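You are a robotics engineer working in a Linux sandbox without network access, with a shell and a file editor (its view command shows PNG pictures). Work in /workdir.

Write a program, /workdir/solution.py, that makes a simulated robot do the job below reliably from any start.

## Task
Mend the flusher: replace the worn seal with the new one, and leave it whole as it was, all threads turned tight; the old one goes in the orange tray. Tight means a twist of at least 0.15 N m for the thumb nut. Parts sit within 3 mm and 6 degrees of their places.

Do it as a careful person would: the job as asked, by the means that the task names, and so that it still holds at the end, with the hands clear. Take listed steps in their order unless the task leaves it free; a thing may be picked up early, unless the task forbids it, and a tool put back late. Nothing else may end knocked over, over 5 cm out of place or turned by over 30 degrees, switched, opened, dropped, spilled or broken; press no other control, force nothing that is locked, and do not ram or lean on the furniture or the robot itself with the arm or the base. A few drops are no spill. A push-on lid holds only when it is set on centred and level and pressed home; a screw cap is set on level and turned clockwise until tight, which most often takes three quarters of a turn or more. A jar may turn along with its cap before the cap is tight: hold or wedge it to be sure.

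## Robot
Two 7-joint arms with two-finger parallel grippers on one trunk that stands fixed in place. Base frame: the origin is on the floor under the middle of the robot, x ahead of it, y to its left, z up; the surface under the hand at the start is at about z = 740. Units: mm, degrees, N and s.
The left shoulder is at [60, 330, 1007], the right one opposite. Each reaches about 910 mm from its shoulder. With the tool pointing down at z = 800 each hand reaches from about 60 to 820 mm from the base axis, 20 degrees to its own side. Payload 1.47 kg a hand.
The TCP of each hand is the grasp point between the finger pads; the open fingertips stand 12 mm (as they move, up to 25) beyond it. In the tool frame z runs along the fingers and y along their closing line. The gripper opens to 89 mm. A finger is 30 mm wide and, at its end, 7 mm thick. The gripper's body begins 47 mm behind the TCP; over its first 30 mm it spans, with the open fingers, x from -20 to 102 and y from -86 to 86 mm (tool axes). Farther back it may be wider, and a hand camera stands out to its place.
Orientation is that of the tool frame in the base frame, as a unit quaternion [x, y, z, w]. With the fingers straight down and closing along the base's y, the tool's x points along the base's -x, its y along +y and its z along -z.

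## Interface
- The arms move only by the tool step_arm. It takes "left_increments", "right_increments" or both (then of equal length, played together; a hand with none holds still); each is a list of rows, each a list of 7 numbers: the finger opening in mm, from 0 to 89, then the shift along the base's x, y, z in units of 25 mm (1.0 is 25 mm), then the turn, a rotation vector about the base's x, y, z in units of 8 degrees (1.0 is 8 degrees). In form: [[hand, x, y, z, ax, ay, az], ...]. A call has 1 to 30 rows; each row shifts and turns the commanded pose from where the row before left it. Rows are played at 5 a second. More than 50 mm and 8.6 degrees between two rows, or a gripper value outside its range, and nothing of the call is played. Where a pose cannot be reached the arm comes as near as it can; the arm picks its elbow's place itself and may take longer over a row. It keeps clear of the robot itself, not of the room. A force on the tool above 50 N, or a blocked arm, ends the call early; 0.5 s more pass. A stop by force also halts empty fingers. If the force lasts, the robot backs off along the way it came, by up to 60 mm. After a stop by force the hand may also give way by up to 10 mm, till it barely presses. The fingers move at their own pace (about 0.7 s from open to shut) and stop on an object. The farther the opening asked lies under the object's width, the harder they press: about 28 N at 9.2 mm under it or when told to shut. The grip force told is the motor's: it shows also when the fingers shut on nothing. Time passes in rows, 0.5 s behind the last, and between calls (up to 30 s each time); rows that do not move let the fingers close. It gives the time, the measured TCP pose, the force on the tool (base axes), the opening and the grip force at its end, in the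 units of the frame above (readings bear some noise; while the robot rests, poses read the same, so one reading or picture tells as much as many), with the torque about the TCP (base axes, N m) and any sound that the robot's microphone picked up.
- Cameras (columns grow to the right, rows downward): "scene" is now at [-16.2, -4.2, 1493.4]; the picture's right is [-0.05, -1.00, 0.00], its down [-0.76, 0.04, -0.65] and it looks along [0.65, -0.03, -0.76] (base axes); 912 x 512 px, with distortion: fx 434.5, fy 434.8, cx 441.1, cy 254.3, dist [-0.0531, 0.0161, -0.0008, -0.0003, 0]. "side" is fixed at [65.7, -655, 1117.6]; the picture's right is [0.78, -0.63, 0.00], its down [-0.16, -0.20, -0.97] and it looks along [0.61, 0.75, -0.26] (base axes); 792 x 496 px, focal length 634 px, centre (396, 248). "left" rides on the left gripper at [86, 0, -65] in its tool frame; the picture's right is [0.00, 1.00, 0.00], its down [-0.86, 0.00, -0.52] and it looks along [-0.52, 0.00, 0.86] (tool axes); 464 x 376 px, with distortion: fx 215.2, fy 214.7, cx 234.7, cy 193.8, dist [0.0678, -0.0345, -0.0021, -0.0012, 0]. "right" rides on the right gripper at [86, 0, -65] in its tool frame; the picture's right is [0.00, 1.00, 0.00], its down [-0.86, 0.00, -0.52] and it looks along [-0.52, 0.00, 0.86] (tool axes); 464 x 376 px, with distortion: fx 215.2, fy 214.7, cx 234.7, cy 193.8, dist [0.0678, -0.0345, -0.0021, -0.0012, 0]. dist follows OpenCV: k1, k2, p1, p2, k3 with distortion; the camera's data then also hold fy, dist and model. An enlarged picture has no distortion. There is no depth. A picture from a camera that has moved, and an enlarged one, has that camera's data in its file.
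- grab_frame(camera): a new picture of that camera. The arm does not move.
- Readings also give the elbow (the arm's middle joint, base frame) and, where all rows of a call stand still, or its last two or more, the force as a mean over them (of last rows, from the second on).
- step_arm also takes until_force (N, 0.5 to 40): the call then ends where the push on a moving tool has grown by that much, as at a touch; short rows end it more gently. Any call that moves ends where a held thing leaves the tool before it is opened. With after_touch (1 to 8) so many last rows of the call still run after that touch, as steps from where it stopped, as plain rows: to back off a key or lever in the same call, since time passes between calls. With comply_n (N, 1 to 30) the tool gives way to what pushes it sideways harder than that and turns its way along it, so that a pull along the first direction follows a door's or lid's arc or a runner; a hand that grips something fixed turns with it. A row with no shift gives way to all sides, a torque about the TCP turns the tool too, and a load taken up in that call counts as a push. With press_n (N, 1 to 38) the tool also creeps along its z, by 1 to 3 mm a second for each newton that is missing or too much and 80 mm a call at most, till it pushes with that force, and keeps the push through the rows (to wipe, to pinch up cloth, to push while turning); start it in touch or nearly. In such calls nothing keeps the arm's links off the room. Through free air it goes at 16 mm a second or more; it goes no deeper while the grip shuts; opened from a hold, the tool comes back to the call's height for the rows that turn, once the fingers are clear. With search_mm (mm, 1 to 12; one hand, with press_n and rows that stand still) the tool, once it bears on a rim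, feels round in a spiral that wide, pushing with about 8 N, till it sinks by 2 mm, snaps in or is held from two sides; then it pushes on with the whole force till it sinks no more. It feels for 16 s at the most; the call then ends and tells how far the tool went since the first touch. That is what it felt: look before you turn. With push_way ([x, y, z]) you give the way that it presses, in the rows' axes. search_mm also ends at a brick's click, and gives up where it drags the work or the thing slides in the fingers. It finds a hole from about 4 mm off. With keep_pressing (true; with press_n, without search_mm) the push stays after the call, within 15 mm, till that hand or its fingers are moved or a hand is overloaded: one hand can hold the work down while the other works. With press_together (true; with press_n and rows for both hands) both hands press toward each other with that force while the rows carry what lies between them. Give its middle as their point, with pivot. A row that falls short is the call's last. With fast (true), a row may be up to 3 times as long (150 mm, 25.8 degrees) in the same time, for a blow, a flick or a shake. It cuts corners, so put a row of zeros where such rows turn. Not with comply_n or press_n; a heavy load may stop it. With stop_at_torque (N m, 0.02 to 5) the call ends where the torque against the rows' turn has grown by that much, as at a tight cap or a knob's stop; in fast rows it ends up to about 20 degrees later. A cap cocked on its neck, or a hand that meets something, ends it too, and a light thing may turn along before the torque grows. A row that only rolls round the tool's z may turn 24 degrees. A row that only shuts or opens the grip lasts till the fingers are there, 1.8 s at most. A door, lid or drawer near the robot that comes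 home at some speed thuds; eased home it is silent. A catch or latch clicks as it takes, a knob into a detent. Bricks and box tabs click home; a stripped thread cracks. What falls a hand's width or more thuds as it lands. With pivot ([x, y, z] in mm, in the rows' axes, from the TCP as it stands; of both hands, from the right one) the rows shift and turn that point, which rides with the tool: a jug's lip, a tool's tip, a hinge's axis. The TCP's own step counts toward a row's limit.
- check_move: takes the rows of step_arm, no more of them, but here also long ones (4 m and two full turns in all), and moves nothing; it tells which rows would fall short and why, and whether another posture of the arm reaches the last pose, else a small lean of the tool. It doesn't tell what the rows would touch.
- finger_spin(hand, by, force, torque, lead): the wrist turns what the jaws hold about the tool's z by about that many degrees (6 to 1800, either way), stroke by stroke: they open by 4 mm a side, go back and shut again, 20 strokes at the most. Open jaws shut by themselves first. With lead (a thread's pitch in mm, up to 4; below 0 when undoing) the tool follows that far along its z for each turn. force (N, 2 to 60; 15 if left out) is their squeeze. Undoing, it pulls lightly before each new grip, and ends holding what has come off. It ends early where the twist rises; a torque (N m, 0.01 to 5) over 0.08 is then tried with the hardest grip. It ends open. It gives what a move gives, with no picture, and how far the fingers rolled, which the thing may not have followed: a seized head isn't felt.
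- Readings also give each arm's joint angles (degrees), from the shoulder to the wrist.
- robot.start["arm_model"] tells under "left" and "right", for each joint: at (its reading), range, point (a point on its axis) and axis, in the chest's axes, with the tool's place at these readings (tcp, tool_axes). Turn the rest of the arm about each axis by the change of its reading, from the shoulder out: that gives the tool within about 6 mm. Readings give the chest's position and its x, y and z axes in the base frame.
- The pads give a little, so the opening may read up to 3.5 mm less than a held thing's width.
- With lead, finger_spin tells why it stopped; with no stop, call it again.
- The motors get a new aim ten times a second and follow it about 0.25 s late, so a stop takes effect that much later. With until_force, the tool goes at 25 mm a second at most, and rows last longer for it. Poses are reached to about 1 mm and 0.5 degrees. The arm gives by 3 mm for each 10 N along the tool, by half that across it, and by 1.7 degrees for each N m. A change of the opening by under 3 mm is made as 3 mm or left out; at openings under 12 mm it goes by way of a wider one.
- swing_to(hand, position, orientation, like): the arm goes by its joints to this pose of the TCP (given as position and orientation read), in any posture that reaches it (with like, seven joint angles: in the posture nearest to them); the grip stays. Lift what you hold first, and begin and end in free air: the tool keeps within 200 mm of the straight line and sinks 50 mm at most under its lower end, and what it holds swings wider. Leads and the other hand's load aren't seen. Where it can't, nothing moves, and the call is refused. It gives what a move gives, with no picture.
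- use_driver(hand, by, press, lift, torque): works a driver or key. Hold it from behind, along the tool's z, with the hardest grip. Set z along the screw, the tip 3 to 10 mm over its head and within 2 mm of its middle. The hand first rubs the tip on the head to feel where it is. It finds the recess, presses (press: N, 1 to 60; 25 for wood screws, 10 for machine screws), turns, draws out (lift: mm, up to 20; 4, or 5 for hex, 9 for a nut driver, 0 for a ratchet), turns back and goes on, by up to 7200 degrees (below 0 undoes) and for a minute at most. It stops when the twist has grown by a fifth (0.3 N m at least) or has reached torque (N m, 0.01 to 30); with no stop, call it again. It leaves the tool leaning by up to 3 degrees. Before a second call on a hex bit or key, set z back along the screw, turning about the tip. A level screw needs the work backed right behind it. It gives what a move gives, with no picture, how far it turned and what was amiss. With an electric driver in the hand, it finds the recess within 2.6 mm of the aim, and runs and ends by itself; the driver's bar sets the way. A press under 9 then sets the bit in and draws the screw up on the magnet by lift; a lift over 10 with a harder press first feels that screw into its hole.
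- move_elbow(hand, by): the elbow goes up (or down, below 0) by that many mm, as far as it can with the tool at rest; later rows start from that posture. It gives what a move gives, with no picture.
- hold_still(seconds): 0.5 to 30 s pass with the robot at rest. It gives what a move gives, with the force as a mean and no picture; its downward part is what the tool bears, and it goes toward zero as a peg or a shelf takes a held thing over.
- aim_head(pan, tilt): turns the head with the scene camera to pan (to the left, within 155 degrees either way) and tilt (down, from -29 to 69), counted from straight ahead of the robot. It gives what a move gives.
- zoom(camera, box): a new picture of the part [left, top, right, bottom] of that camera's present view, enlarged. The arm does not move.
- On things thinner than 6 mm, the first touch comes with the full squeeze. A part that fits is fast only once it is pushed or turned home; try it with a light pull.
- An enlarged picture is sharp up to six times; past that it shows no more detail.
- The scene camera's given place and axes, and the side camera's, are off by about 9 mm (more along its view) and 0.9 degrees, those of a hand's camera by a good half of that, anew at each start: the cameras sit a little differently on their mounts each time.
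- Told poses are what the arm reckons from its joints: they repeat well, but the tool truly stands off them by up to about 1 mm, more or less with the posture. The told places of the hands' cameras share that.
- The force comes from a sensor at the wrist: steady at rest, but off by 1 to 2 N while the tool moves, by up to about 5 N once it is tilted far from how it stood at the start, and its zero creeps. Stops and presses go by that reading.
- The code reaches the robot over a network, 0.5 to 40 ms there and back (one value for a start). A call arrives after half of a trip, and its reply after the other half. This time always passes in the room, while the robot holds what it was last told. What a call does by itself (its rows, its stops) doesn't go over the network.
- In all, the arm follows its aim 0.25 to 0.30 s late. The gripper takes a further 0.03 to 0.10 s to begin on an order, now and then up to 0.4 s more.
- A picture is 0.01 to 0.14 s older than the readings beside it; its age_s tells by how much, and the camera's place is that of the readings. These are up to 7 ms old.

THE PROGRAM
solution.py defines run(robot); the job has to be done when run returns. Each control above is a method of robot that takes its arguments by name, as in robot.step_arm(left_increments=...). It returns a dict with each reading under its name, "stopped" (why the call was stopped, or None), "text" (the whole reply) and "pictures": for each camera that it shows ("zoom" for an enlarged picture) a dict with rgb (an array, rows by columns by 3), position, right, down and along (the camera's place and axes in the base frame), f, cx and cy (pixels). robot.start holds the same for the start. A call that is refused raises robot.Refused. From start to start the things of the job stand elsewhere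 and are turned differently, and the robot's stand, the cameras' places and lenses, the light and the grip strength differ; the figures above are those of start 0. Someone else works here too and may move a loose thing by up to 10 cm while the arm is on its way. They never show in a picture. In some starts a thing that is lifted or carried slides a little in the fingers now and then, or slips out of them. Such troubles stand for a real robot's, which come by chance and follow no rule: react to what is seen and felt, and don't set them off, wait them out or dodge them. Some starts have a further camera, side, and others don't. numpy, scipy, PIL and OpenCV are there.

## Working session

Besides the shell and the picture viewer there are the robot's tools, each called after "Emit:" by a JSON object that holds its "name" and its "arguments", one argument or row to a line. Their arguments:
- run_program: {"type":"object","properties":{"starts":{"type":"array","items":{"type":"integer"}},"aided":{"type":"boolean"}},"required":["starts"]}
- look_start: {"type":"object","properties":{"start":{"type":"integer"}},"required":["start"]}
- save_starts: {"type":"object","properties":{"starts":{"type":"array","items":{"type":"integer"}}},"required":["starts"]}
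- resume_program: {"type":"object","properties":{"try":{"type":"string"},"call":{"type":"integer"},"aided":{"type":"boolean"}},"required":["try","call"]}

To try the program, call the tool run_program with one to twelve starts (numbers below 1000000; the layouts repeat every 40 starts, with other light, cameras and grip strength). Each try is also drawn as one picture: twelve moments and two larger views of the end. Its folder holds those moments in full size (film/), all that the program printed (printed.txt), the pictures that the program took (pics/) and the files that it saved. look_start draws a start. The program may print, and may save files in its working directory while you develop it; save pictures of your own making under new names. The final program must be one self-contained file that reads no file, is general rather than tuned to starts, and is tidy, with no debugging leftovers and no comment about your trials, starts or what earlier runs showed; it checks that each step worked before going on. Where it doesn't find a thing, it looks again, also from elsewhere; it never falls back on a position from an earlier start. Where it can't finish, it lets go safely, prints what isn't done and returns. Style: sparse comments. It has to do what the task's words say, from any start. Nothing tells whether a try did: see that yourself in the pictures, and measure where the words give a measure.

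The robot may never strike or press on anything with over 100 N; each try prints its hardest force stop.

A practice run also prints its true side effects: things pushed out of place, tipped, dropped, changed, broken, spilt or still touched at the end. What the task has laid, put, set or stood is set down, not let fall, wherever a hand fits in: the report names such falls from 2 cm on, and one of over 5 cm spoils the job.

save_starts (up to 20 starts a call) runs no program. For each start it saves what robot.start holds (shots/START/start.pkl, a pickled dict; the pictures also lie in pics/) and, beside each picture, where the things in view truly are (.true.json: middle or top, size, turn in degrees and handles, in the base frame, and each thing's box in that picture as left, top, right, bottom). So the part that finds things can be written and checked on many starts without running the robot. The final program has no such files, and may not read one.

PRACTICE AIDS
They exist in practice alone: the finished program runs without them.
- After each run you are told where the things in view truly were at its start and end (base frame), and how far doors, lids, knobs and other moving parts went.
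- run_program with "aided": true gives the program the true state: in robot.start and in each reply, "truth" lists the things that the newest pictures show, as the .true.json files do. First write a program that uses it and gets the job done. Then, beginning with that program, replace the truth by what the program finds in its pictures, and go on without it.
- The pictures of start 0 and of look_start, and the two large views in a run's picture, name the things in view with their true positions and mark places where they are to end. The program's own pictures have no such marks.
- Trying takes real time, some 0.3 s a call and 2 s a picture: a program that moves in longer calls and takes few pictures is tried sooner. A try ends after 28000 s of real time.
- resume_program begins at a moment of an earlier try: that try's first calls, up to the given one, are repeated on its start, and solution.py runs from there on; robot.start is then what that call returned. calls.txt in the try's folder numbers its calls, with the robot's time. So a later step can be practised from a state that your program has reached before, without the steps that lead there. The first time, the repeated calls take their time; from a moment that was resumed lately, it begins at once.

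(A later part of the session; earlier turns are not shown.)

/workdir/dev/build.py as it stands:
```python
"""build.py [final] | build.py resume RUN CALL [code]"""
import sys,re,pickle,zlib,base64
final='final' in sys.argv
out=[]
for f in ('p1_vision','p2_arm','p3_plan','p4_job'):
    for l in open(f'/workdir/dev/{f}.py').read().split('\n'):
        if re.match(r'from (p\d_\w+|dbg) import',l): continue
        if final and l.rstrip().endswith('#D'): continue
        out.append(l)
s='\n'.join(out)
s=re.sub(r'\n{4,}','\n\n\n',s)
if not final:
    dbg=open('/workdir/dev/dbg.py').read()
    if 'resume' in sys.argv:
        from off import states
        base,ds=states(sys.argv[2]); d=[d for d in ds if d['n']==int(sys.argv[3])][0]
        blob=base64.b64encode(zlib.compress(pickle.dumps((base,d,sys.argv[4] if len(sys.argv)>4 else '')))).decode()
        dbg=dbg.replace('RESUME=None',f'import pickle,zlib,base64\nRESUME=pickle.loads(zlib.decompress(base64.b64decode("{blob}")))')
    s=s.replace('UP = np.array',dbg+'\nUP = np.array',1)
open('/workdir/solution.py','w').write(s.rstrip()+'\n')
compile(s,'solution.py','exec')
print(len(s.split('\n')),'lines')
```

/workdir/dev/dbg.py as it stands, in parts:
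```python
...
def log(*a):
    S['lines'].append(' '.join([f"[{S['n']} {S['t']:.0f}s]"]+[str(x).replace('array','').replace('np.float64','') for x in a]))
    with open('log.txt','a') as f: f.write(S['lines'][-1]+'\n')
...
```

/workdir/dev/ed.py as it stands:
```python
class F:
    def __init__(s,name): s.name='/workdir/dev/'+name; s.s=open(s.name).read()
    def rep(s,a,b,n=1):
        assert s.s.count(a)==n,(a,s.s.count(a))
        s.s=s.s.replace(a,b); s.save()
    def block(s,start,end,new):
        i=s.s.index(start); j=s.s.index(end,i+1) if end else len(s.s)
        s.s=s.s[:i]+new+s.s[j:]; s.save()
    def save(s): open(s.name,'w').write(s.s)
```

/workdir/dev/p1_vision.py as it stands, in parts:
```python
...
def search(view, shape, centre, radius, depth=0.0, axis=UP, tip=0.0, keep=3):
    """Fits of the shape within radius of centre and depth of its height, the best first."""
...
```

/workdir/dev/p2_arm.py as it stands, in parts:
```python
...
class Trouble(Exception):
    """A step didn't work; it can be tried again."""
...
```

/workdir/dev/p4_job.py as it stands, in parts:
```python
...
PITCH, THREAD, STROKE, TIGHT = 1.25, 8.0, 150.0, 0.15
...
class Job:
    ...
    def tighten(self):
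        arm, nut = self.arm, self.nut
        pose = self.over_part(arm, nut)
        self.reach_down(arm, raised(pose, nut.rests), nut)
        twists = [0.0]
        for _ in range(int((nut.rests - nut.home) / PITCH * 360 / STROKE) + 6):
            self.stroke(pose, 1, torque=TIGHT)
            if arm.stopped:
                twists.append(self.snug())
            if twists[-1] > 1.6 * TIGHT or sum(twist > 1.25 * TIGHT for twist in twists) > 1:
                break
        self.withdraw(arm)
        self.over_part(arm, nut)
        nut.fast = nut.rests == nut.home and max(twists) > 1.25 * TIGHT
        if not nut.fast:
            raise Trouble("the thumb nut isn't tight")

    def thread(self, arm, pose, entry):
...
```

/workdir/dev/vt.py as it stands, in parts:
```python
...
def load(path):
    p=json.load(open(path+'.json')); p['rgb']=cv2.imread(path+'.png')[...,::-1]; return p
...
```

Emit:
{"name": "run_program", "arguments": {
  "starts": [6,29,24,5,2,11,19,12,33,37],
  "aided": true
}}

```text
start 6: the program ran to its end; ended at 982 s after 448 calls; force stops 0; side effects: none; picture: runs/022_start6/film.png
truly, at the start (base frame, mm): valve seat middle [547.0, 66.0, 813.0], turned -111.0 degrees; new seal middle [738.0, 477.0, 757.0], turned -103.0 degrees; valve cage middle [547.0, 66.0, 816.0], turned -111.0 degrees; thumb nut middle [547.0, 66.0, 864.0], turned -111.0 degrees; rod cap middle [547.0, 66.0, 884.0], turned -111.0 degrees; worn seal middle [547.0, 66.0, 793.0], turned -111.0 degrees; orange tray top [771.0, -133.0, 744.0], turned -103.0 degrees
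truly, at the end (base frame, mm): valve seat middle [546.0, 66.0, 813.0], turned -112.0 degrees; new seal middle [547.0, 66.0, 793.0], turned -142.0 degrees; valve cage middle [547.0, 67.0, 816.0], turned -112.0 degrees; thumb nut middle [546.0, 66.0, 864.0], turned -119.0 degrees; rod cap middle [546.0, 66.0, 884.0], turned -109.0 degrees; worn seal middle [773.0, -131.0, 747.0], turned -112.0 degrees; orange tray top [771.0, -133.0, 744.0], turned -103.0 degrees
truly, parts that move: green mailer front wall turns from 90 (shut) to 0 (open) degrees: 0 at the start, 0 to 0 on the way, 0 at the end

start 29: the program ran to its end; ended at 890 s after 415 calls; force stops 0; side effects: none; picture: runs/022_start29/film.png
truly, at the start (base frame, mm): valve seat middle [720.0, 193.0, 813.0], turned -115.0 degrees; new seal middle [732.0, 377.0, 757.0], turned -96.0 degrees; valve cage middle [720.0, 193.0, 816.0], turned -115.0 degrees; thumb nut middle [720.0, 193.0, 864.0], turned -115.0 degrees; rod cap middle [720.0, 193.0, 884.0], turned -115.0 degrees; worn seal middle [720.0, 193.0, 793.0], turned -115.0 degrees; orange tray top [644.0, -188.0, 744.0], turned -92.0 degrees
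truly, at the end (base frame, mm): valve seat middle [720.0, 193.0, 813.0], turned -116.0 degrees; new seal middle [719.0, 192.0, 793.0], turned -114.0 degrees; valve cage middle [719.0, 192.0, 816.0], turned -115.0 degrees; thumb nut middle [720.0, 193.0, 864.0], turned -139.0 degrees; rod cap middle [720.0, 193.0, 884.0], turned -117.0 degrees; worn seal middle [644.0, -186.0, 747.0], turned -129.0 degrees; orange tray top [644.0, -188.0, 744.0], turned -92.0 degrees

start 24: the program ran to its end; ended at 893 s after 410 calls; force stops 0; side effects: none; picture: runs/022_start24/film.png
truly, at the start (base frame, mm): valve seat middle [484.0, 371.0, 813.0], turned -115.0 degrees; new seal middle [615.0, 489.0, 757.0], turned -75.0 degrees; valve cage middle [484.0, 371.0, 816.0], turned -115.0 degrees; thumb nut middle [484.0, 371.0, 864.0], turned -115.0 degrees; rod cap middle [484.0, 371.0, 884.0], turned -115.0 degrees; worn seal middle [484.0, 371.0, 793.0], turned -115.0 degrees; orange tray top [627.0, -147.0, 744.0], turned -108.0 degrees; spares tray middle [615.0, 489.0, 749.0], turned -75.0 degrees
truly, at the end (base frame, mm): valve seat middle [483.0, 370.0, 813.0], turned -114.0 degrees; new seal middle [483.0, 370.0, 793.0], turned -46.0 degrees; valve cage middle [483.0, 371.0, 816.0], turned -114.0 degrees; thumb nut middle [483.0, 370.0, 864.0], turned -119.0 degrees; rod cap middle [483.0, 370.0, 884.0], turned -114.0 degrees; worn seal middle [627.0, -145.0, 747.0], turned -159.0 degrees; orange tray top [627.0, -147.0, 744.0], turned -108.0 degrees

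start 5: the program ran to its end; ended at 933 s after 437 calls; force stops 0; side effects: none; picture: runs/022_start5/film.png
truly, at the start (base frame, mm): valve seat middle [492.0, 195.0, 813.0], turned -118.0 degrees; new seal middle [669.0, 329.0, 757.0], turned -113.0 degrees; valve cage middle [492.0, 195.0, 816.0], turned -118.0 degrees; thumb nut middle [492.0, 195.0, 864.0], turned -118.0 degrees; rod cap middle [492.0, 195.0, 884.0], turned -118.0 degrees; worn seal middle [492.0, 195.0, 793.0], turned -118.0 degrees; orange tray top [667.0, -206.0, 744.0], turned -116.0 degrees; scrap tray middle [667.0, -206.0, 752.0], turned -116.0 degrees
truly, at the end (base frame, mm): valve seat middle [491.0, 194.0, 813.0], turned -124.0 degrees; new seal middle [492.0, 194.0, 793.0], turned -96.0 degrees; valve cage middle [492.0, 194.0, 816.0], turned -125.0 degrees; thumb nut middle [491.0, 194.0, 864.0], turned -125.0 degrees; rod cap middle [491.0, 194.0, 884.0], turned -121.0 degrees; worn seal middle [667.0, -203.0, 747.0], turned -145.0 degrees; orange tray top [667.0, -206.0, 744.0], turned -116.0 degrees
Trouble: the thumb nut isn't tight

start 2: the program ran to its end; ended at 891 s after 401 calls; force stops 0; side effects: none; picture: runs/022_start2/film.png
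truly, at the start (base frame, mm): valve seat middle [513.0, 275.0, 813.0], turned -137.0 degrees; new seal middle [640.0, 441.0, 757.0], turned -93.0 degrees; valve cage middle [513.0, 275.0, 816.0], turned -137.0 degrees; thumb nut middle [513.0, 275.0, 864.0], turned -137.0 degrees; rod cap middle [513.0, 275.0, 884.0], turned -137.0 degrees; worn seal middle [513.0, 275.0, 793.0], turned -137.0 degrees; orange tray top [627.0, -190.0, 744.0], turned -98.0 degrees
truly, at the end (base frame, mm): valve seat middle [513.0, 276.0, 813.0], turned -137.0 degrees; new seal middle [513.0, 275.0, 793.0], turned -90.0 degrees; valve cage middle [513.0, 276.0, 816.0], turned -132.0 degrees; thumb nut middle [513.0, 276.0, 864.0], turned -139.0 degrees; rod cap middle [513.0, 276.0, 884.0], turned -138.0 degrees; worn seal middle [627.0, -188.0, 747.0], turned -173.0 degrees; orange tray top [627.0, -190.0, 744.0], turned -98.0 degrees

start 11: the program ran to its end; ended at 899 s after 383 calls; force stops 0; side effects: none; picture: runs/022_start11/film.png
truly, at the start (base frame, mm): valve seat middle [534.0, 312.0, 813.0], turned -97.0 degrees; new seal middle [634.0, 465.0, 757.0], turned -115.0 degrees; valve cage middle [534.0, 312.0, 816.0], turned -97.0 degrees; thumb nut middle [534.0, 312.0, 864.0], turned -97.0 degrees; rod cap middle [534.0, 312.0, 884.0], turned -97.0 degrees; worn seal middle [534.0, 312.0, 793.0], turned -97.0 degrees; orange tray top [653.0, -104.0, 744.0], turned -116.0 degrees; scrap tray middle [653.0, -104.0, 752.0], turned -116.0 degrees; spares tray middle [634.0, 465.0, 749.0], turned -115.0 degrees
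truly, at the end (base frame, mm): valve seat middle [534.0, 312.0, 813.0], turned -98.0 degrees; new seal middle [534.0, 312.0, 793.0], turned -110.0 degrees; valve cage middle [535.0, 312.0, 816.0], turned -98.0 degrees; thumb nut middle [534.0, 312.0, 864.0], turned -101.0 degrees; rod cap middle [534.0, 312.0, 884.0], turned -101.0 degrees; worn seal middle [655.0, -101.0, 747.0], turned -133.0 degrees; orange tray top [653.0, -105.0, 744.0], turned -116.0 degrees

start 19: the program ran to its end; ended at 905 s after 418 calls; force stops 0; side effects: none; picture: runs/022_start19/film.png
truly, at the start (base frame, mm): valve seat middle [525.0, 264.0, 813.0], turned -138.0 degrees; new seal middle [645.0, 464.0, 757.0], turned -98.0 degrees; valve cage middle [525.0, 264.0, 816.0], turned -138.0 degrees; thumb nut middle [525.0, 264.0, 864.0], turned -138.0 degrees; rod cap middle [525.0, 264.0, 884.0], turned -138.0 degrees; worn seal middle [525.0, 264.0, 793.0], turned -138.0 degrees; orange tray top [700.0, -169.0, 744.0], turned -73.0 degrees
truly, at the end (base frame, mm): valve seat middle [524.0, 264.0, 813.0], turned -139.0 degrees; new seal middle [524.0, 264.0, 793.0], turned -117.0 degrees; valve cage middle [525.0, 264.0, 816.0], turned -138.0 degrees; thumb nut middle [524.0, 264.0, 864.0], turned -141.0 degrees; rod cap middle [524.0, 264.0, 884.0], turned -140.0 degrees; worn seal middle [701.0, -165.0, 747.0], turned -169.0 degrees; orange tray top [700.0, -169.0, 744.0], turned -73.0 degrees

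start 12: the program ran to its end; ended at 879 s after 410 calls; force stops 0; side effects: none; picture: runs/022_start12/film.png
truly, at the start (base frame, mm): valve seat middle [625.0, 112.0, 813.0], turned -137.0 degrees; new seal middle [682.0, 299.0, 757.0], turned -102.0 degrees; lift tube middle [625.0, 112.0, 823.0], turned -137.0 degrees; valve cage middle [625.0, 112.0, 816.0], turned -137.0 degrees; thumb nut middle [625.0, 112.0, 864.0], turned -137.0 degrees; rod cap middle [625.0, 112.0, 884.0], turned -137.0 degrees; worn seal middle [625.0, 112.0, 793.0], turned -137.0 degrees; orange tray top [650.0, -279.0, 744.0], turned -110.0 degrees; scrap tray middle [650.0, -279.0, 752.0], turned -110.0 degrees
truly, at the end (base frame, mm): valve seat middle [625.0, 111.0, 813.0], turned -138.0 degrees; lift tube middle [625.0, 111.0, 823.0], turned -131.0 degrees; valve cage middle [624.0, 112.0, 816.0], turned -137.0 degrees; thumb nut middle [625.0, 111.0, 864.0], turned -142.0 degrees; rod cap middle [625.0, 111.0, 884.0], turned -118.0 degrees; worn seal middle [640.0, -274.0, 747.0], turned -160.0 degrees; orange tray top [650.0, -279.0, 744.0], turned -110.0 degrees

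start 33: the program ran to its end; ended at 990 s after 454 calls; force stops 0; side effects: none; picture: runs/022_start33/film.png
truly, at the start (base frame, mm): valve seat middle [690.0, 179.0, 813.0], turned -107.0 degrees; new seal middle [624.0, 329.0, 757.0], turned -73.0 degrees; valve cage middle [690.0, 179.0, 816.0], turned -107.0 degrees; thumb nut middle [690.0, 179.0, 864.0], turned -107.0 degrees; rod cap middle [690.0, 179.0, 884.0], turned -107.0 degrees; worn seal middle [690.0, 179.0, 793.0], turned -107.0 degrees; orange tray top [669.0, -278.0, 744.0], turned -80.0 degrees; spares tray middle [624.0, 329.0, 749.0], turned -73.0 degrees
truly, at the end (base frame, mm): valve seat middle [689.0, 179.0, 813.0], turned -107.0 degrees; new seal middle [689.0, 179.0, 793.0], turned -86.0 degrees; valve cage middle [689.0, 180.0, 816.0], turned -106.0 degrees; thumb nut middle [689.0, 179.0, 864.0], turned -107.0 degrees; rod cap middle [689.0, 179.0, 884.0], turned -107.0 degrees; worn seal middle [671.0, -276.0, 747.0], turned -178.0 degrees; orange tray top [669.0, -278.0, 744.0], turned -80.0 degrees

start 37: the program ran to its end; ended at 947 s after 431 calls; force stops 0; side effects: none; picture: runs/022_start37/film.png
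truly, at the start (base frame, mm): valve seat middle [472.0, -101.0, 813.0], turned -127.0 degrees; new seal middle [592.0, 330.0, 757.0], turned -83.0 degrees; valve cage middle [472.0, -101.0, 816.0], turned -127.0 degrees; thumb nut middle [472.0, -101.0, 864.0], turned -127.0 degrees; rod cap middle [472.0, -101.0, 884.0], turned -127.0 degrees; worn seal middle [472.0, -101.0, 793.0], turned -127.0 degrees; orange tray top [705.0, -300.0, 744.0], turned -87.0 degrees
truly, at the end (base frame, mm): valve seat middle [472.0, -100.0, 813.0], turned -127.0 degrees; new seal middle [472.0, -100.0, 793.0], turned -129.0 degrees; valve cage middle [472.0, -99.0, 816.0], turned -126.0 degrees; thumb nut middle [472.0, -100.0, 864.0], turned -126.0 degrees; rod cap middle [472.0, -100.0, 884.0], turned -124.0 degrees; worn seal middle [706.0, -298.0, 747.0], turned -152.0 degrees; orange tray top [705.0, -300.0, 744.0], turned -87.0 degrees
Trouble: the lift tube has left the hand
```

```bash
cd /workdir/runs; grep -h -E "snug|finger_spin|TROUBLE|level thumb" 022_start5/log.txt | tail -n 28 | cut -c1-330; grep -h -E "tray|down worn|hold worn|spot worn" 022_start12/log.txt | cut -c1-200; grep -h snug 022_*/log.txt | cut -c1-200
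```

```text
[73 248s]       # finger_spin {'hand': 'left', 'by': -150.0, 'lead': -1.25, 'force': 30} | None ['fingers rolled: -150.0', 'strokes: 2'] [492.3, 195.3, 891.2] 44.4 [  9.   2.   8. 127.  -0.  50.  76.]
[76 264s]       # finger_spin {'hand': 'left', 'by': -150.0, 'lead': -1.25, 'force': 30} | None ['fingers rolled: -150.0', 'strokes: 2'] [492.1, 195.0, 892.6] 44.8 [  9.   2.   8. 127.  -0.  51.  75.]
[79 280s]       # finger_spin {'hand': 'left', 'by': -150.0, 'lead': -1.25, 'force': 30} | None ['fingers rolled: -150.0', 'strokes: 2'] [492.3, 195.4, 893.1] 44.8 [  9.   2.   8. 127.  -0.  51.  75.]
[82 294s]       # finger_spin {'hand': 'left', 'by': -150.0, 'lead': -1.25, 'force': 30} | it has come off its thread and is still held ['fingers rolled: -150.0', 'strokes: 2'] [491.7, 195.4, 898.3] 29.7 [  9.   2.   8. 127.  -0.  51.  75.]
[315 634s]   level thumb nut 0.21 0.49 [ 1.2 -0.4  9. ] AWAY
[318 635s]   level thumb nut 0.2 0.5 [ 1.2 -0.4  9.2] AWAY
[323 650s]       # finger_spin {'hand': 'left', 'by': 150.0, 'lead': 1.25, 'torque': 0.15} | None ['fingers rolled: 150.0', 'strokes: 2'] [491.7, 194.5, 893.6] 44.8 [-15.   2.  33. 127.  -2.  51. -74.]
[326 663s]       # finger_spin {'hand': 'left', 'by': 150.0, 'lead': 1.25, 'torque': 0.15} | None ['fingers rolled: 150.0', 'strokes: 2'] [491.9, 194.0, 893.8] 44.8 [-10.   2.  28. 128.  -1.  50. -74.]
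[329 676s]       # finger_spin {'hand': 'left', 'by': 150.0, 'lead': 1.25, 'torque': 0.15} | None ['fingers rolled: 150.0', 'strokes: 2'] [491.8, 194.3, 892.3] 44.8 [ -6.   2.  24. 127.  -1.  50. -74.]
[332 690s]       # finger_spin {'hand': 'left', 'by': 150.0, 'lead': 1.25, 'torque': 0.15} | None ['fingers rolled: 150.0', 'strokes: 2'] [491.6, 194.0, 891.9] 44.1 [ -4.   2.  21. 128.  -1.  50. -75.]
[335 704s]       # finger_spin {'hand': 'left', 'by': 150.0, 'lead': 1.25, 'torque': 0.15} | None ['fingers rolled: 150.0', 'strokes: 2'] [491.6, 194.2, 891.2] 44.1 [ -1.   2.  19. 128.  -1.  50. -74.]
[338 717s]       # finger_spin {'hand': 'left', 'by': 150.0, 'lead': 1.25, 'torque': 0.15} | None ['fingers rolled: 150.0', 'strokes: 2'] [491.8, 194.6, 891.7] 44.4 [  1.   2.  17. 128.  -1.  50. -74.]
[341 730s]       # finger_spin {'hand': 'left', 'by': 150.0, 'lead': 1.25, 'torque': 0.15} | None ['fingers rolled: 150.0', 'strokes: 2'] [491.7, 193.9, 889.9] 44.8 [  2.   2.  15. 128.  -1.  50. -74.]
[344 744s]       # finger_spin {'hand': 'left', 'by': 150.0, 'lead': 1.25, 'torque': 0.15} | None ['fingers rolled: 150.0', 'strokes: 2'] [491.8, 193.7, 890.3] 44.8 [  3.   2.  14. 128.  -1.  50. -74.]
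[347 757s]       # finger_spin {'hand': 'left', 'by': 150.0, 'lead': 1.25, 'torque': 0.15} | None ['fingers rolled: 150.0', 'strokes: 2'] [491.4, 193.9, 890.6] 44.8 [  4.   2.  14. 128.  -1.  50. -75.]
[350 770s]       # finger_spin {'hand': 'left', 'by': 150.0, 'lead': 1.25, 'torque': 0.15} | None ['fingers rolled: 150.0', 'strokes: 2'] [491.6, 193.4, 889.0] 44.1 [  5.   2.  13. 128.  -0.  50. -75.]
[353 783s]       # finger_spin {'hand': 'left', 'by': 150.0, 'lead': 1.25, 'torque': 0.15} | None ['fingers rolled: 150.0', 'strokes: 2'] [491.6, 194.0, 888.2] 44.1 [  5.   2.  13. 128.  -1.  50. -74.]
[356 797s]       # finger_spin {'hand': 'left', 'by': 150.0, 'lead': 1.25, 'torque': 0.15} | None ['fingers rolled: 150.0', 'strokes: 2'] [491.7, 193.6, 887.9] 44.4 [  5.   3.  12. 128.  -1.  50. -74.]
[359 810s]       # finger_spin {'hand': 'left', 'by': 150.0, 'lead': 1.25, 'torque': 0.15} | None ['fingers rolled: 150.0', 'strokes: 2'] [491.6, 193.9, 887.8] 44.8 [  6.   3.  12. 128.  -1.  50. -74.]
[362 824s]       # finger_spin {'hand': 'left', 'by': 150.0, 'lead': 1.25, 'torque': 0.15} | None ['fingers rolled: 150.0', 'strokes: 2'] [491.7, 193.9, 886.5] 44.8 [  6.   2.  12. 128.  -1.  49. -74.]
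[365 842s]       # finger_spin {'hand': 'left', 'by': 150.0, 'lead': 1.25, 'torque': 0.15} | the twist at the wrist rose to the torque asked for ['fingers rolled: 62.0', 'strokes: 3'] [491.8, 194.7, 886.4] 44.8 [  8.   3.   9. 128.  -0.  49.   7.]
[378 854s]   snug [2, 2, 0, -4, 3, 8, 19, 28, 40, 38] [-1.1  0.6  5.1] 28.7
[384 859s]   level thumb nut 0.42 0.53 [ 1.8 -0.5  2.4] AWAY
[384 859s] TROUBLE the thumb nut isn't tight
[387 860s]   level thumb nut 0.47 0.53 [ 1.2 -0.4  1.6] home
[392 879s]       # finger_spin {'hand': 'left', 'by': 150.0, 'lead': 1.25, 'torque': 0.15} | the twist at the wrist rose to the torque asked for ['fingers rolled: 0.0', 'strokes: 2'] [491.7, 194.8, 884.4] 44.1 [ 10.   3.   8. 128.  -0.  49.  75.]
[409 894s]   snug [6, 12, 10, 9, 0, 2, 6, -6, -6, 11, 19, 26, 38, 42] [-0.5 -2.4  4.6] 28.7
[415 900s]   level thumb nut 0.42 0.52 [ 1.6 -0.5  2.3] home
[162 427s]   tray True err [-0.2  2.8]
[163 427s]   hold worn seal 0.52 [ 0.2  0.6 -0. ] | 0.7 [ 0.7  0.5 -0.7] [0.8 0.3 0.5]  true err [-0.5  0.7 -0.4] tilt 1
[166 432s]   down worn seal 8.1 [ 0.6  0.3 -0.5]
[169 434s]   spot worn seal 8 1 (0.85, (4.0), ([0., 0., 1.]), 'err [-0.8  0.2  0. ]')
[355 859s]   snug [0, -1, 15, 19, 23, 37, 41] [-0.4 -0.4  3.7] 28.9
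[381 837s]   snug [16, 14, 20, 14, 16, 14, 16, 19, 8, 13, 6, 9, 3, 3, 3, 14, 18, 19, 22, 25, 30, 30, 25, 32, 35] [ 2.7 -1.5  2.6] 28.8
[390 866s]   snug [15, 15, 15, 18, 22, 16, 23, 20, 23, 30, 27, 21, 27, 23, 23, 26, 20, 24, 22, 21, 9, 15, 14, 14, 14, 10, 3, 6, 0, 3, 11, 20, 25, 32] [-0.6 -0.5  4.2] 28.4
[373 854s]   snug [16, 18, 12, 18, 19, 25, 15, 23, 31, 30, 28] [-3.1 -0.8  5.1] 29.6
[382 857s]   snug [18, 22, 20, 19, 25, 28, 22, 21, 16, 23, 23, 20, 17, 8, 18, 14, 11, -1, 0, -6, -1, 8, 20, 26, 31, 25, 35] [ 0.5 -1.5  4.4] 28.3
[387 850s]   snug [20, 21, 20, 23, 20, 26, 26, 24, 28, 25, 17, 25, 21, 15, 17, 11, 16, 13, 9, 9, 9, 6, 3, -1, 6, 15, 16, 31, 27, 35] [ 0.6 -0.4  4.2] 28.8
[425 952s]   snug [9, 12, 13, 9, 15, 13, 17, 16, 20, 18, 18, 19, 18, 21, 16, 11, 11, 11, 11, -1, -1, 1, 13, 23, 22, 25, 27, 27, 26, 30, 28, 41] [-0.1 -1.4  3.4] 28.9
[402 906s]   snug [25, 24, 23, 15, 20, 15, 13, 12, 13, 12, 10, 11, 4, 4, 6, 16, 28, 25, 33, 33] [-0.4 -0.4  3.3] 28.3
[378 854s]   snug [2, 2, 0, -4, 3, 8, 19, 28, 40, 38] [-1.1  0.6  5.1] 28.7
[409 894s]   snug [6, 12, 10, 9, 0, 2, 6, -6, -6, 11, 19, 26, 38, 42] [-0.5 -2.4  4.6] 28.7
[419 941s]   snug [8, 13, 13, 15, 13, 16, 17, 18, 15, 17, 6, 12, 9, 9, 4, -2, 1, 8, 18, 18, 17, 25, 19, 19, 25, 18, 33, 33, 39] [ 0.4 -1.1  2.1] 28.8
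```

```bash
cd /workdir; ls shots/0 shots/0/pics; python3 -c "
import json,glob
for f in glob.glob('shots/0/pics/*scene.true.json')+glob.glob('shots/0/*scene.true.json'):
    d=json.load(open(f)); print(json.dumps(d)[:3000])
"
```

```text
shots/0:
pics
start.pkl

shots/0/pics:
000_left.json
000_left.png
000_left.true.json
000_right.json
000_right.png
000_right.true.json
000_scene.json
000_scene.png
000_scene.true.json
000_side.json
000_side.png
000_side.true.json
{"time_s": 0.0, "things": [{"name": "valve seat", "centre": [621.0, 203.0, 813.0], "size": [112.0, 112.0, 146.0], "yaw": -110.0, "tilt": 0, "foot_top_z": [740.0, 886.0], "box": [306, 222, 358, 281]}, {"name": "new seal", "centre": [638.0, 368.0, 757.0], "size": [48.0, 46.0, 6.0], "yaw": -81.0, "tilt": 0, "foot_top_z": [754.0, 760.0], "box": [248, 246, 270, 264]}, {"name": "valve cage", "centre": [621.0, 203.0, 816.0], "size": [58.0, 58.0, 83.0], "yaw": -110.0, "tilt": 0, "foot_top_z": [775.0, 858.0], "box": [308, 216, 343, 262]}, {"name": "thumb nut", "centre": [621.0, 203.0, 864.0], "size": [30.0, 29.0, 12.0], "yaw": -110.0, "tilt": 0, "foot_top_z": [858.0, 870.0], "box": [313, 217, 328, 230]}, {"name": "rod cap", "centre": [621.0, 203.0, 884.0], "size": [22.0, 22.0, 17.0], "yaw": -110.0, "tilt": 0, "foot_top_z": [876.0, 893.0], "box": [312, 210, 325, 223]}, {"name": "worn seal", "centre": [621.0, 203.0, 793.0], "size": [48.0, 46.0, 6.0], "yaw": -110.0, "tilt": 0, "foot_top_z": [790.0, 796.0]}, {"name": "orange tray", "top": [595.0, -285.0, 744.0], "size": [116.0, 116.0], "yaw": -90.0}, {"name": "spares tray", "centre": [638.0, 368.0, 749.0], "size": [130.0, 130.0, 18.0], "yaw": -81.0, "tilt": 0, "foot_top_z": [740.0, 758.0], "box": [229, 232, 290, 286]}]}
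```

```bash
cd /workdir/runs; python3 - <<'E'
import glob,re,numpy as np,collections
D=collections.defaultdict(list)
for f in sorted(glob.glob('019_*/log.txt')+glob.glob('02*/log.txt')):
    for l in open(f):
        m=re.search(r'level ([a-z ]+) ([\d.]+) ([\d.]+) \[(.*)\] (\w+)',l)
        if m: D[m.group(1)].append((float(m.group(2)),float(m.group(3)),float(m.group(4).replace('-',' -').split()[2]),m.group(5),f[:11],l.split()[0]))
for k,v in D.items():
    h=[x for x in v if x[3]=='home']
    print(k,len(v),'home scores',np.percentile([x[0] for x in h],[0,5,50]),'margin',np.percentile([x[1]-x[0] for x in h if abs(x[2])>1.5]+[-1],[50,95,100]))
    print('   away',[x[:3] for x in v if x[3]!='home'][:40])
for name,pat in (('flusher',r'flusher 4 \[([\d.]+)'),('rod',r' rod ([\d.]+) \[')):
    v=[float(m.group(1)) for f in glob.glob('02*/log.txt') for l in open(f) if (m:=re.search(pat,l))]
    print(name,len(v),np.percentile(v,[0,1,5,50]))
D=collections.defaultdict(list)
for f in sorted(glob.glob('02*/log.txt')):
    for l in open(f):
        m=re.search(r'spot ([a-z ]+) (\d+) \d+ \(?([\d.]+)',l)
        if m: D['spot '+m.group(1)].append(float(m.group(3)))
        m=re.search(r'hold ([a-z ]+) ([\d.]+) .*\| ([\d.]+)',l)
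        if m: D['hold '+m.group(1)].append(max(float(m.group(2)),float(m.group(3))))
for k,v in sorted(D.items()): print(k,len(v),(np.array(v)==0).sum(),np.percentile([x for x in v if x],[0,5,50]).round(2))
E
```

```text
rod cap 51 home scores [0.57 0.59 0.66] margin [-1. -1. -1.]
   away []
thumb nut 105 home scores [0.42   0.4665 0.53  ] margin [0.02  0.092 0.1  ]
   away [(0.16, 0.57, 7.2), (0.17, 0.56, 7.8), (0.17, 0.64, 7.5), (0.17, 0.64, 7.7), (0.17, 0.55, 7.4), (0.16, 0.54, 7.4), (0.17, 0.61, 7.6), (0.18, 0.61, 7.5), (0.19, 0.62, 7.6), (0.18, 0.61, 7.5), (0.18, 0.56, 7.8), (0.18, 0.56, 7.8), (0.16, 0.58, 6.5), (0.17, 0.59, 6.5), (0.17, 0.59, 7.1), (0.18, 0.6, 7.3), (0.18, 0.65, 7.7), (0.17, 0.65, 8.1), (0.17, 0.6, 7.8), (0.18, 0.6, 7.8), (0.18, 0.58, 7.7), (0.18, 0.59, 7.6), (0.19, 0.63, 7.4), (0.18, 0.64, 7.3), (0.14, 0.57, 8.0), (0.16, 0.55, 7.6), (0.18, 0.62, 7.5), (0.19, 0.61, 7.3), (0.16, 0.54, 7.6), (0.17, 0.54, 7.5), (0.2, 0.6, 7.4), (0.2, 0.59, 7.5), (0.16, 0.59, 8.3), (0.18, 0.58, 7.9), (0.18, 0.64, 7.5), (0.19, 0.64, 7.8), (0.18, 0.61, 7.9), (0.19, 0.6, 7.9), (0.19, 0.59, 7.4), (0.2, 0.59, 7.2)]
valve cage 53 home scores [0.67   0.6955 0.75  ] margin [-1. -1. -1.]
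   away [(0.66, 0.76, 0.8)]
float 53 home scores [0.69  0.706 0.77 ] margin [-1. -1. -1.]
   away []
lift tube 53 home scores [0.54  0.656 0.72 ] margin [-1. -1. -1.]
   away []
worn seal 28 home scores [0.63  0.651 0.78 ] margin [-0.25  -0.213 -0.21 ]
   away []
new seal 25 home scores [0.69 0.74 0.82] margin [-1. -1. -1.]
   away []
flusher 389 [0.46  0.49  0.534 0.67 ]
rod 351 [0.3   0.465 0.52  0.64 ]
hold float 44 0 [0.63 0.64 0.72]
hold lift tube 40 0 [0.51 0.54 0.59]
hold new seal 18 0 [0.55 0.57 0.66]
hold rod cap 39 0 [0.6  0.62 0.68]
hold thumb nut 38 0 [0.56 0.58 0.64]
hold valve cage 44 0 [0.63 0.66 0.76]
hold worn seal 23 0 [0.52 0.56 0.69]
spot float 40 0 [0.66 0.68 0.76]
spot lift tube 40 0 [0.48 0.58 0.66]
spot new seal 49 13 [0.66 0.68 0.81]
spot rod cap 40 0 [0.45 0.48 0.58]
spot thumb nut 38 0 [0.47 0.48 0.54]
spot valve cage 38 0 [0.49 0.65 0.74]
spot worn seal 36 0 [0.58 0.6  0.82]
```

```bash
cd /workdir/dev; cat > /tmp/e5.py <<'E'
from ed import F
j=F('p4_job.py')
j.rep("""        nut.fast = nut.rests == nut.home and max(twists) > 1.25 * TIGHT
        if not nut.fast:
            raise Trouble("the thumb nut isn't tight")
""","""        if nut.rests > nut.home + 3.5 or max(twists) < 1.25 * TIGHT:
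            raise Trouble("the thumb nut isn't tight")
        nut.rests, nut.fast = nut.home, True
""")
E
PYTHONPATH=. python3 /tmp/e5.py; python3 build.py; cat summ.py
```

```text
1676 lines
import json,pickle,glob,numpy as np
for s in range(40):
    try: d=pickle.load(open(f'shots/{s}/start.pkl','rb'))
    except: continue
    th={}
    for f in glob.glob(f'shots/{s}/pics/*.true.json'):
        for t in json.load(open(f))['things']: th[t['name']]=t
    print('==',s,list(d['pictures']),d['left_position'],d['right_position'],d['head pan, tilt'],d['chest position'])
    for n,t in sorted(th.items()): print('   ',n,t.get('centre',t.get('top')),t['size'],t['yaw'],t.get('foot_top_z'))
```

Emit:
{"name": "run_program", "arguments": {
  "starts": [40,41,44,47,48,49,54,55,57,58,60,61],
  "aided": true
}}

```text
start 40: the program ran to its end; ended at 872 s after 393 calls; force stops 0; side effects: none; picture: runs/023_start40/film.png
truly, at the start (base frame, mm): valve seat middle [621.0, 203.0, 813.0], turned -110.0 degrees; new seal middle [638.0, 368.0, 757.0], turned -81.0 degrees; valve cage middle [621.0, 203.0, 816.0], turned -110.0 degrees; thumb nut middle [621.0, 203.0, 864.0], turned -110.0 degrees; rod cap middle [621.0, 203.0, 884.0], turned -110.0 degrees; worn seal middle [621.0, 203.0, 793.0], turned -110.0 degrees; orange tray top [595.0, -285.0, 744.0], turned -90.0 degrees
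truly, at the end (base frame, mm): valve seat middle [620.0, 203.0, 813.0], turned -112.0 degrees; new seal middle [620.0, 203.0, 793.0], turned -57.0 degrees; valve cage middle [621.0, 203.0, 816.0], turned -116.0 degrees; thumb nut middle [620.0, 203.0, 864.0], turned -116.0 degrees; rod cap middle [620.0, 203.0, 884.0], turned -116.0 degrees; worn seal middle [597.0, -282.0, 747.0], turned -147.0 degrees; orange tray top [595.0, -286.0, 744.0], turned -90.0 degrees
Trouble: the rod cap has left the hand

start 41: the program ran to its end; ended at 878 s after 396 calls; force stops 0; side effects: none; picture: runs/023_start41/film.png
truly, at the start (base frame, mm): valve seat middle [580.0, 204.0, 813.0], turned -86.0 degrees; new seal middle [621.0, 348.0, 757.0], turned -99.0 degrees; valve cage middle [580.0, 204.0, 816.0], turned -86.0 degrees; thumb nut middle [580.0, 204.0, 864.0], turned -86.0 degrees; rod cap middle [580.0, 204.0, 884.0], turned -86.0 degrees; worn seal middle [580.0, 204.0, 793.0], turned -86.0 degrees; orange tray top [596.0, -309.0, 744.0], turned -98.0 degrees; spares tray middle [621.0, 348.0, 749.0], turned -99.0 degrees
truly, at the end (base frame, mm): valve seat middle [580.0, 204.0, 813.0], turned -86.0 degrees; new seal middle [581.0, 204.0, 793.0], turned -117.0 degrees; valve cage middle [581.0, 204.0, 816.0], turned -88.0 degrees; thumb nut middle [580.0, 204.0, 864.0], turned -108.0 degrees; rod cap middle [580.0, 204.0, 884.0], turned -86.0 degrees; worn seal middle [596.0, -306.0, 747.0], turned -122.0 degrees; orange tray top [597.0, -310.0, 744.0], turned -99.0 degrees

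start 44: the program ran to its end; ended at 868 s after 385 calls; force stops 0; side effects: none; picture: runs/023_start44/film.png
truly, at the start (base frame, mm): valve seat middle [499.0, 89.0, 813.0], turned -127.0 degrees; new seal middle [592.0, 313.0, 757.0], turned -89.0 degrees; valve cage middle [499.0, 89.0, 816.0], turned -127.0 degrees; thumb nut middle [499.0, 89.0, 864.0], turned -127.0 degrees; rod cap middle [499.0, 89.0, 884.0], turned -127.0 degrees; worn seal middle [499.0, 89.0, 793.0], turned -127.0 degrees; orange tray top [609.0, -265.0, 744.0], turned -92.0 degrees
truly, at the end (base frame, mm): valve seat middle [498.0, 88.0, 813.0], turned -127.0 degrees; new seal middle [498.0, 88.0, 793.0], turned -117.0 degrees; valve cage middle [499.0, 88.0, 816.0], turned -129.0 degrees; thumb nut middle [498.0, 88.0, 864.0], turned -130.0 degrees; rod cap middle [498.0, 88.0, 884.0], turned -132.0 degrees; worn seal middle [610.0, -263.0, 747.0], turned -148.0 degrees; orange tray top [609.0, -266.0, 744.0], turned -92.0 degrees

start 47: the program ran to its end; ended at 936 s after 411 calls; force stops 0; side effects: none; picture: runs/023_start47/film.png
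truly, at the start (base frame, mm): valve seat middle [692.0, 178.0, 813.0], turned -116.0 degrees; new seal middle [653.0, 378.0, 757.0], turned -91.0 degrees; valve cage middle [692.0, 178.0, 816.0], turned -116.0 degrees; thumb nut middle [692.0, 178.0, 864.0], turned -116.0 degrees; rod cap middle [692.0, 178.0, 884.0], turned -116.0 degrees; worn seal middle [692.0, 178.0, 793.0], turned -116.0 degrees; orange tray top [610.0, -221.0, 744.0], turned -117.0 degrees; scrap tray middle [610.0, -221.0, 752.0], turned -117.0 degrees
truly, at the end (base frame, mm): valve seat middle [691.0, 177.0, 813.0], turned -122.0 degrees; new seal middle [690.0, 178.0, 793.0], turned -116.0 degrees; valve cage middle [691.0, 177.0, 816.0], turned -120.0 degrees; thumb nut middle [691.0, 177.0, 864.0], turned -124.0 degrees; rod cap middle [691.0, 177.0, 884.0], turned -96.0 degrees; worn seal middle [611.0, -219.0, 747.0], turned -150.0 degrees; orange tray top [610.0, -222.0, 744.0], turned -117.0 degrees
Trouble: the left arm didn't get where it was sent (fell short)
Trouble: the lift tube has left the hand

start 48: the program ran to its end; ended at 862 s after 379 calls; force stops 0; side effects: none; picture: runs/023_start48/film.png
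truly, at the start (base frame, mm): valve seat middle [718.0, 232.0, 813.0], turned -94.0 degrees; new seal middle [652.0, 396.0, 757.0], turned -68.0 degrees; valve cage middle [718.0, 232.0, 816.0], turned -94.0 degrees; thumb nut middle [718.0, 232.0, 864.0], turned -94.0 degrees; rod cap middle [718.0, 232.0, 884.0], turned -94.0 degrees; worn seal middle [718.0, 232.0, 793.0], turned -94.0 degrees; orange tray top [652.0, -124.0, 744.0], turned -111.0 degrees; spares tray middle [652.0, 396.0, 749.0], turned -68.0 degrees; scrap tray middle [652.0, -124.0, 752.0], turned -111.0 degrees
truly, at the end (base frame, mm): valve seat middle [718.0, 232.0, 813.0], turned -96.0 degrees; new seal middle [718.0, 231.0, 793.0], turned -82.0 degrees; valve cage middle [718.0, 231.0, 816.0], turned -96.0 degrees; thumb nut middle [718.0, 232.0, 864.0], turned -97.0 degrees; rod cap middle [718.0, 232.0, 884.0], turned -93.0 degrees; worn seal middle [654.0, -120.0, 747.0], turned -124.0 degrees; orange tray top [652.0, -124.0, 744.0], turned -111.0 degrees

start 49: the program ran to its end; ended at 902 s after 412 calls; force stops 0; side effects: none; picture: runs/023_start49/film.png
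truly, at the start (base frame, mm): valve seat middle [568.0, 302.0, 813.0], turned -140.0 degrees; new seal middle [637.0, 471.0, 757.0], turned -97.0 degrees; valve cage middle [568.0, 302.0, 816.0], turned -140.0 degrees; thumb nut middle [568.0, 302.0, 864.0], turned -140.0 degrees; rod cap middle [568.0, 302.0, 884.0], turned -140.0 degrees; worn seal middle [568.0, 302.0, 793.0], turned -140.0 degrees; orange tray top [596.0, -110.0, 744.0], turned -62.0 degrees; scrap tray middle [596.0, -110.0, 752.0], turned -62.0 degrees; spares tray middle [637.0, 471.0, 749.0], turned -97.0 degrees
truly, at the end (base frame, mm): valve seat middle [568.0, 302.0, 813.0], turned -142.0 degrees; new seal middle [569.0, 302.0, 793.0], turned -97.0 degrees; valve cage middle [569.0, 302.0, 816.0], turned -141.0 degrees; thumb nut middle [568.0, 302.0, 864.0], turned -150.0 degrees; rod cap middle [568.0, 302.0, 884.0], turned -144.0 degrees; worn seal middle [598.0, -106.0, 747.0], turned -177.0 degrees; orange tray top [596.0, -110.0, 744.0], turned -62.0 degrees

start 54: the program ran to its end; ended at 455 s after 183 calls; force stops 0; side effects: none; picture: runs/023_start54/film.png
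truly, at the start (base frame, mm): valve seat middle [642.0, 248.0, 813.0], turned -82.0 degrees; new seal middle [676.0, 410.0, 757.0], turned -73.0 degrees; valve cage middle [642.0, 248.0, 816.0], turned -82.0 degrees; thumb nut middle [642.0, 248.0, 864.0], turned -82.0 degrees; rod cap middle [642.0, 248.0, 884.0], turned -82.0 degrees; worn seal middle [642.0, 248.0, 793.0], turned -82.0 degrees; orange tray top [682.0, -179.0, 744.0], turned -122.0 degrees; spares tray middle [676.0, 410.0, 749.0], turned -73.0 degrees; scrap tray middle [682.0, -179.0, 752.0], turned -122.0 degrees
truly, at the end (base frame, mm): valve seat middle [572.0, 379.0, 817.0], turned -47.0 degrees; new seal middle [693.0, 458.0, 757.0], turned -87.0 degrees; lift tube middle [496.0, 411.0, 756.0], turned -81.0 degrees; float middle [490.0, 91.0, 754.0], turned -106.0 degrees; valve cage middle [507.0, 290.0, 781.0], turned -78.0 degrees; thumb nut middle [590.0, 110.0, 746.0], turned -85.0 degrees; rod cap middle [510.0, 190.0, 749.0], turned -91.0 degrees; worn seal middle [575.0, 380.0, 797.0], turned -47.0 degrees; orange tray top [682.0, -179.0, 744.0], turned -122.0 degrees
Trouble: the lift tube isn't where it was
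Trouble: the fingers met something on the way to the worn seal
Trouble: the fingers met something on the way to the worn seal
Trouble: the fingers met something on the way to the worn seal
Stopped: the fingers met something on the way to the worn seal.
Not done: the worn seal isn't in the orange tray.
Not done: the new seal isn't in its place.
Not done: the lift tube isn't in its place.
Not done: the float isn't in its place.
Not done: the valve cage isn't in its place.
Not done: the thumb nut isn't in its place.
Not done: the rod cap isn't in its place.

start 55: the program ran to its end; ended at 872 s after 409 calls; force stops 0; side effects: none; picture: runs/023_start55/film.png
truly, at the start (base frame, mm): valve seat middle [546.0, 134.0, 813.0], turned -102.0 degrees; new seal middle [671.0, 541.0, 757.0], turned -93.0 degrees; valve cage middle [546.0, 134.0, 816.0], turned -102.0 degrees; thumb nut middle [546.0, 134.0, 864.0], turned -102.0 degrees; rod cap middle [546.0, 134.0, 884.0], turned -102.0 degrees; worn seal middle [546.0, 134.0, 793.0], turned -102.0 degrees; orange tray top [605.0, -114.0, 744.0], turned -73.0 degrees
truly, at the end (base frame, mm): valve seat middle [545.0, 135.0, 813.0], turned -104.0 degrees; new seal middle [545.0, 135.0, 793.0], turned -135.0 degrees; valve cage middle [545.0, 135.0, 816.0], turned -108.0 degrees; thumb nut middle [545.0, 135.0, 864.0], turned -105.0 degrees; rod cap middle [545.0, 135.0, 884.0], turned -82.0 degrees; worn seal middle [604.0, -112.0, 747.0], turned -97.0 degrees; orange tray top [606.0, -114.0, 744.0], turned -73.0 degrees

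start 57: the program ran to its end; ended at 850 s after 389 calls; force stops 0; side effects: none; picture: runs/023_start57/film.png
truly, at the start (base frame, mm): valve seat middle [384.0, 101.0, 813.0], turned -138.0 degrees; new seal middle [619.0, 488.0, 757.0], turned -100.0 degrees; valve cage middle [384.0, 101.0, 816.0], turned -138.0 degrees; thumb nut middle [384.0, 101.0, 864.0], turned -138.0 degrees; rod cap middle [384.0, 101.0, 884.0], turned -138.0 degrees; worn seal middle [384.0, 101.0, 793.0], turned -138.0 degrees; orange tray top [704.0, -72.0, 744.0], turned -108.0 degrees; scrap tray middle [704.0, -72.0, 752.0], turned -108.0 degrees
truly, at the end (base frame, mm): valve seat middle [385.0, 101.0, 813.0], turned -138.0 degrees; new seal middle [384.0, 101.0, 793.0], turned -150.0 degrees; valve cage middle [385.0, 101.0, 816.0], turned -137.0 degrees; thumb nut middle [385.0, 101.0, 864.0], turned -140.0 degrees; rod cap middle [385.0, 101.0, 884.0], turned -140.0 degrees; worn seal middle [705.0, -67.0, 747.0], turned -135.0 degrees; orange tray top [704.0, -72.0, 744.0], turned -108.0 degrees

start 58: the program ran to its end; ended at 894 s after 422 calls; force stops 0; side effects: none; picture: runs/023_start58/film.png
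truly, at the start (base frame, mm): valve seat middle [501.0, 102.0, 813.0], turned -134.0 degrees; new seal middle [688.0, 492.0, 757.0], turned -99.0 degrees; valve cage middle [501.0, 102.0, 816.0], turned -134.0 degrees; thumb nut middle [501.0, 102.0, 864.0], turned -134.0 degrees; rod cap middle [501.0, 102.0, 884.0], turned -134.0 degrees; worn seal middle [501.0, 102.0, 793.0], turned -134.0 degrees; orange tray top [693.0, -163.0, 744.0], turned -62.0 degrees
truly, at the end (base frame, mm): valve seat middle [500.0, 102.0, 813.0], turned -134.0 degrees; new seal middle [500.0, 102.0, 793.0], turned -136.0 degrees; valve cage middle [500.0, 102.0, 816.0], turned -134.0 degrees; thumb nut middle [500.0, 102.0, 864.0], turned -153.0 degrees; rod cap middle [500.0, 102.0, 884.0], turned -134.0 degrees; worn seal middle [694.0, -161.0, 747.0], turned -145.0 degrees; orange tray top [693.0, -163.0, 744.0], turned -62.0 degrees
truly, parts that move: green mailer left front ear turns from 90 (shut) to 0 (open) degrees: -0 at the start, -0 to -0 on the way, -0 at the end; green mailer left inner wall turns from 90 (shut) to 0 (open) degrees: 0 at the start, 0 to 0 on the way, 0 at the end; green mailer front wall turns from 90 (shut) to 0 (open) degrees: 0 at the start, 0 to 0 on the way, 0 at the end; green mailer right front ear turns from 90 (shut) to 0 (open) degrees: -0 at the start, -0 to -0 on the way, -0 at the end

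start 60: the program ran to its end; ended at 902 s after 415 calls; force stops 0; side effects: none; picture: runs/023_start60/film.png
truly, at the start (base frame, mm): valve seat middle [696.0, 130.0, 813.0], turned -56.0 degrees; new seal middle [690.0, 357.0, 757.0], turned -85.0 degrees; valve cage middle [696.0, 130.0, 816.0], turned -56.0 degrees; thumb nut middle [696.0, 130.0, 864.0], turned -56.0 degrees; rod cap middle [696.0, 130.0, 884.0], turned -56.0 degrees; worn seal middle [696.0, 130.0, 793.0], turned -56.0 degrees; orange tray top [647.0, -239.0, 744.0], turned -75.0 degrees; scrap tray middle [647.0, -239.0, 752.0], turned -75.0 degrees; spares tray middle [690.0, 357.0, 749.0], turned -85.0 degrees
truly, at the end (base frame, mm): valve seat middle [696.0, 130.0, 813.0], turned -58.0 degrees; new seal middle [697.0, 130.0, 793.0], turned -107.0 degrees; valve cage middle [697.0, 130.0, 816.0], turned -57.0 degrees; thumb nut middle [696.0, 130.0, 864.0], turned -51.0 degrees; rod cap middle [696.0, 130.0, 884.0], turned -54.0 degrees; worn seal middle [648.0, -236.0, 747.0], turned -80.0 degrees; orange tray top [648.0, -239.0, 744.0], turned -75.0 degrees
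truly, parts that move: green mailer front wall turns from 90 (shut) to 0 (open) degrees: 0 at the start, 0 to 0 on the way, 0 at the end
Trouble: the thumb nut has left the hand

start 61: the program ran to its end; ended at 889 s after 403 calls; force stops 0; side effects: none; picture: runs/023_start61/film.png
truly, at the start (base frame, mm): valve seat middle [611.0, 263.0, 813.0], turned -126.0 degrees; new seal middle [641.0, 426.0, 757.0], turned -83.0 degrees; valve cage middle [611.0, 263.0, 816.0], turned -126.0 degrees; thumb nut middle [611.0, 263.0, 864.0], turned -126.0 degrees; rod cap middle [611.0, 263.0, 884.0], turned -126.0 degrees; worn seal middle [611.0, 263.0, 793.0], turned -126.0 degrees; orange tray top [642.0, -152.0, 744.0], turned -114.0 degrees; scrap tray middle [642.0, -152.0, 752.0], turned -114.0 degrees
truly, at the end (base frame, mm): valve seat middle [611.0, 263.0, 813.0], turned -128.0 degrees; new seal middle [611.0, 263.0, 793.0], turned -60.0 degrees; valve cage middle [611.0, 263.0, 816.0], turned -131.0 degrees; thumb nut middle [611.0, 263.0, 864.0], turned -134.0 degrees; rod cap middle [611.0, 263.0, 884.0], turned -124.0 degrees; worn seal middle [642.0, -150.0, 747.0], turned -157.0 degrees; orange tray top [642.0, -152.0, 744.0], turned -114.0 degrees
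```

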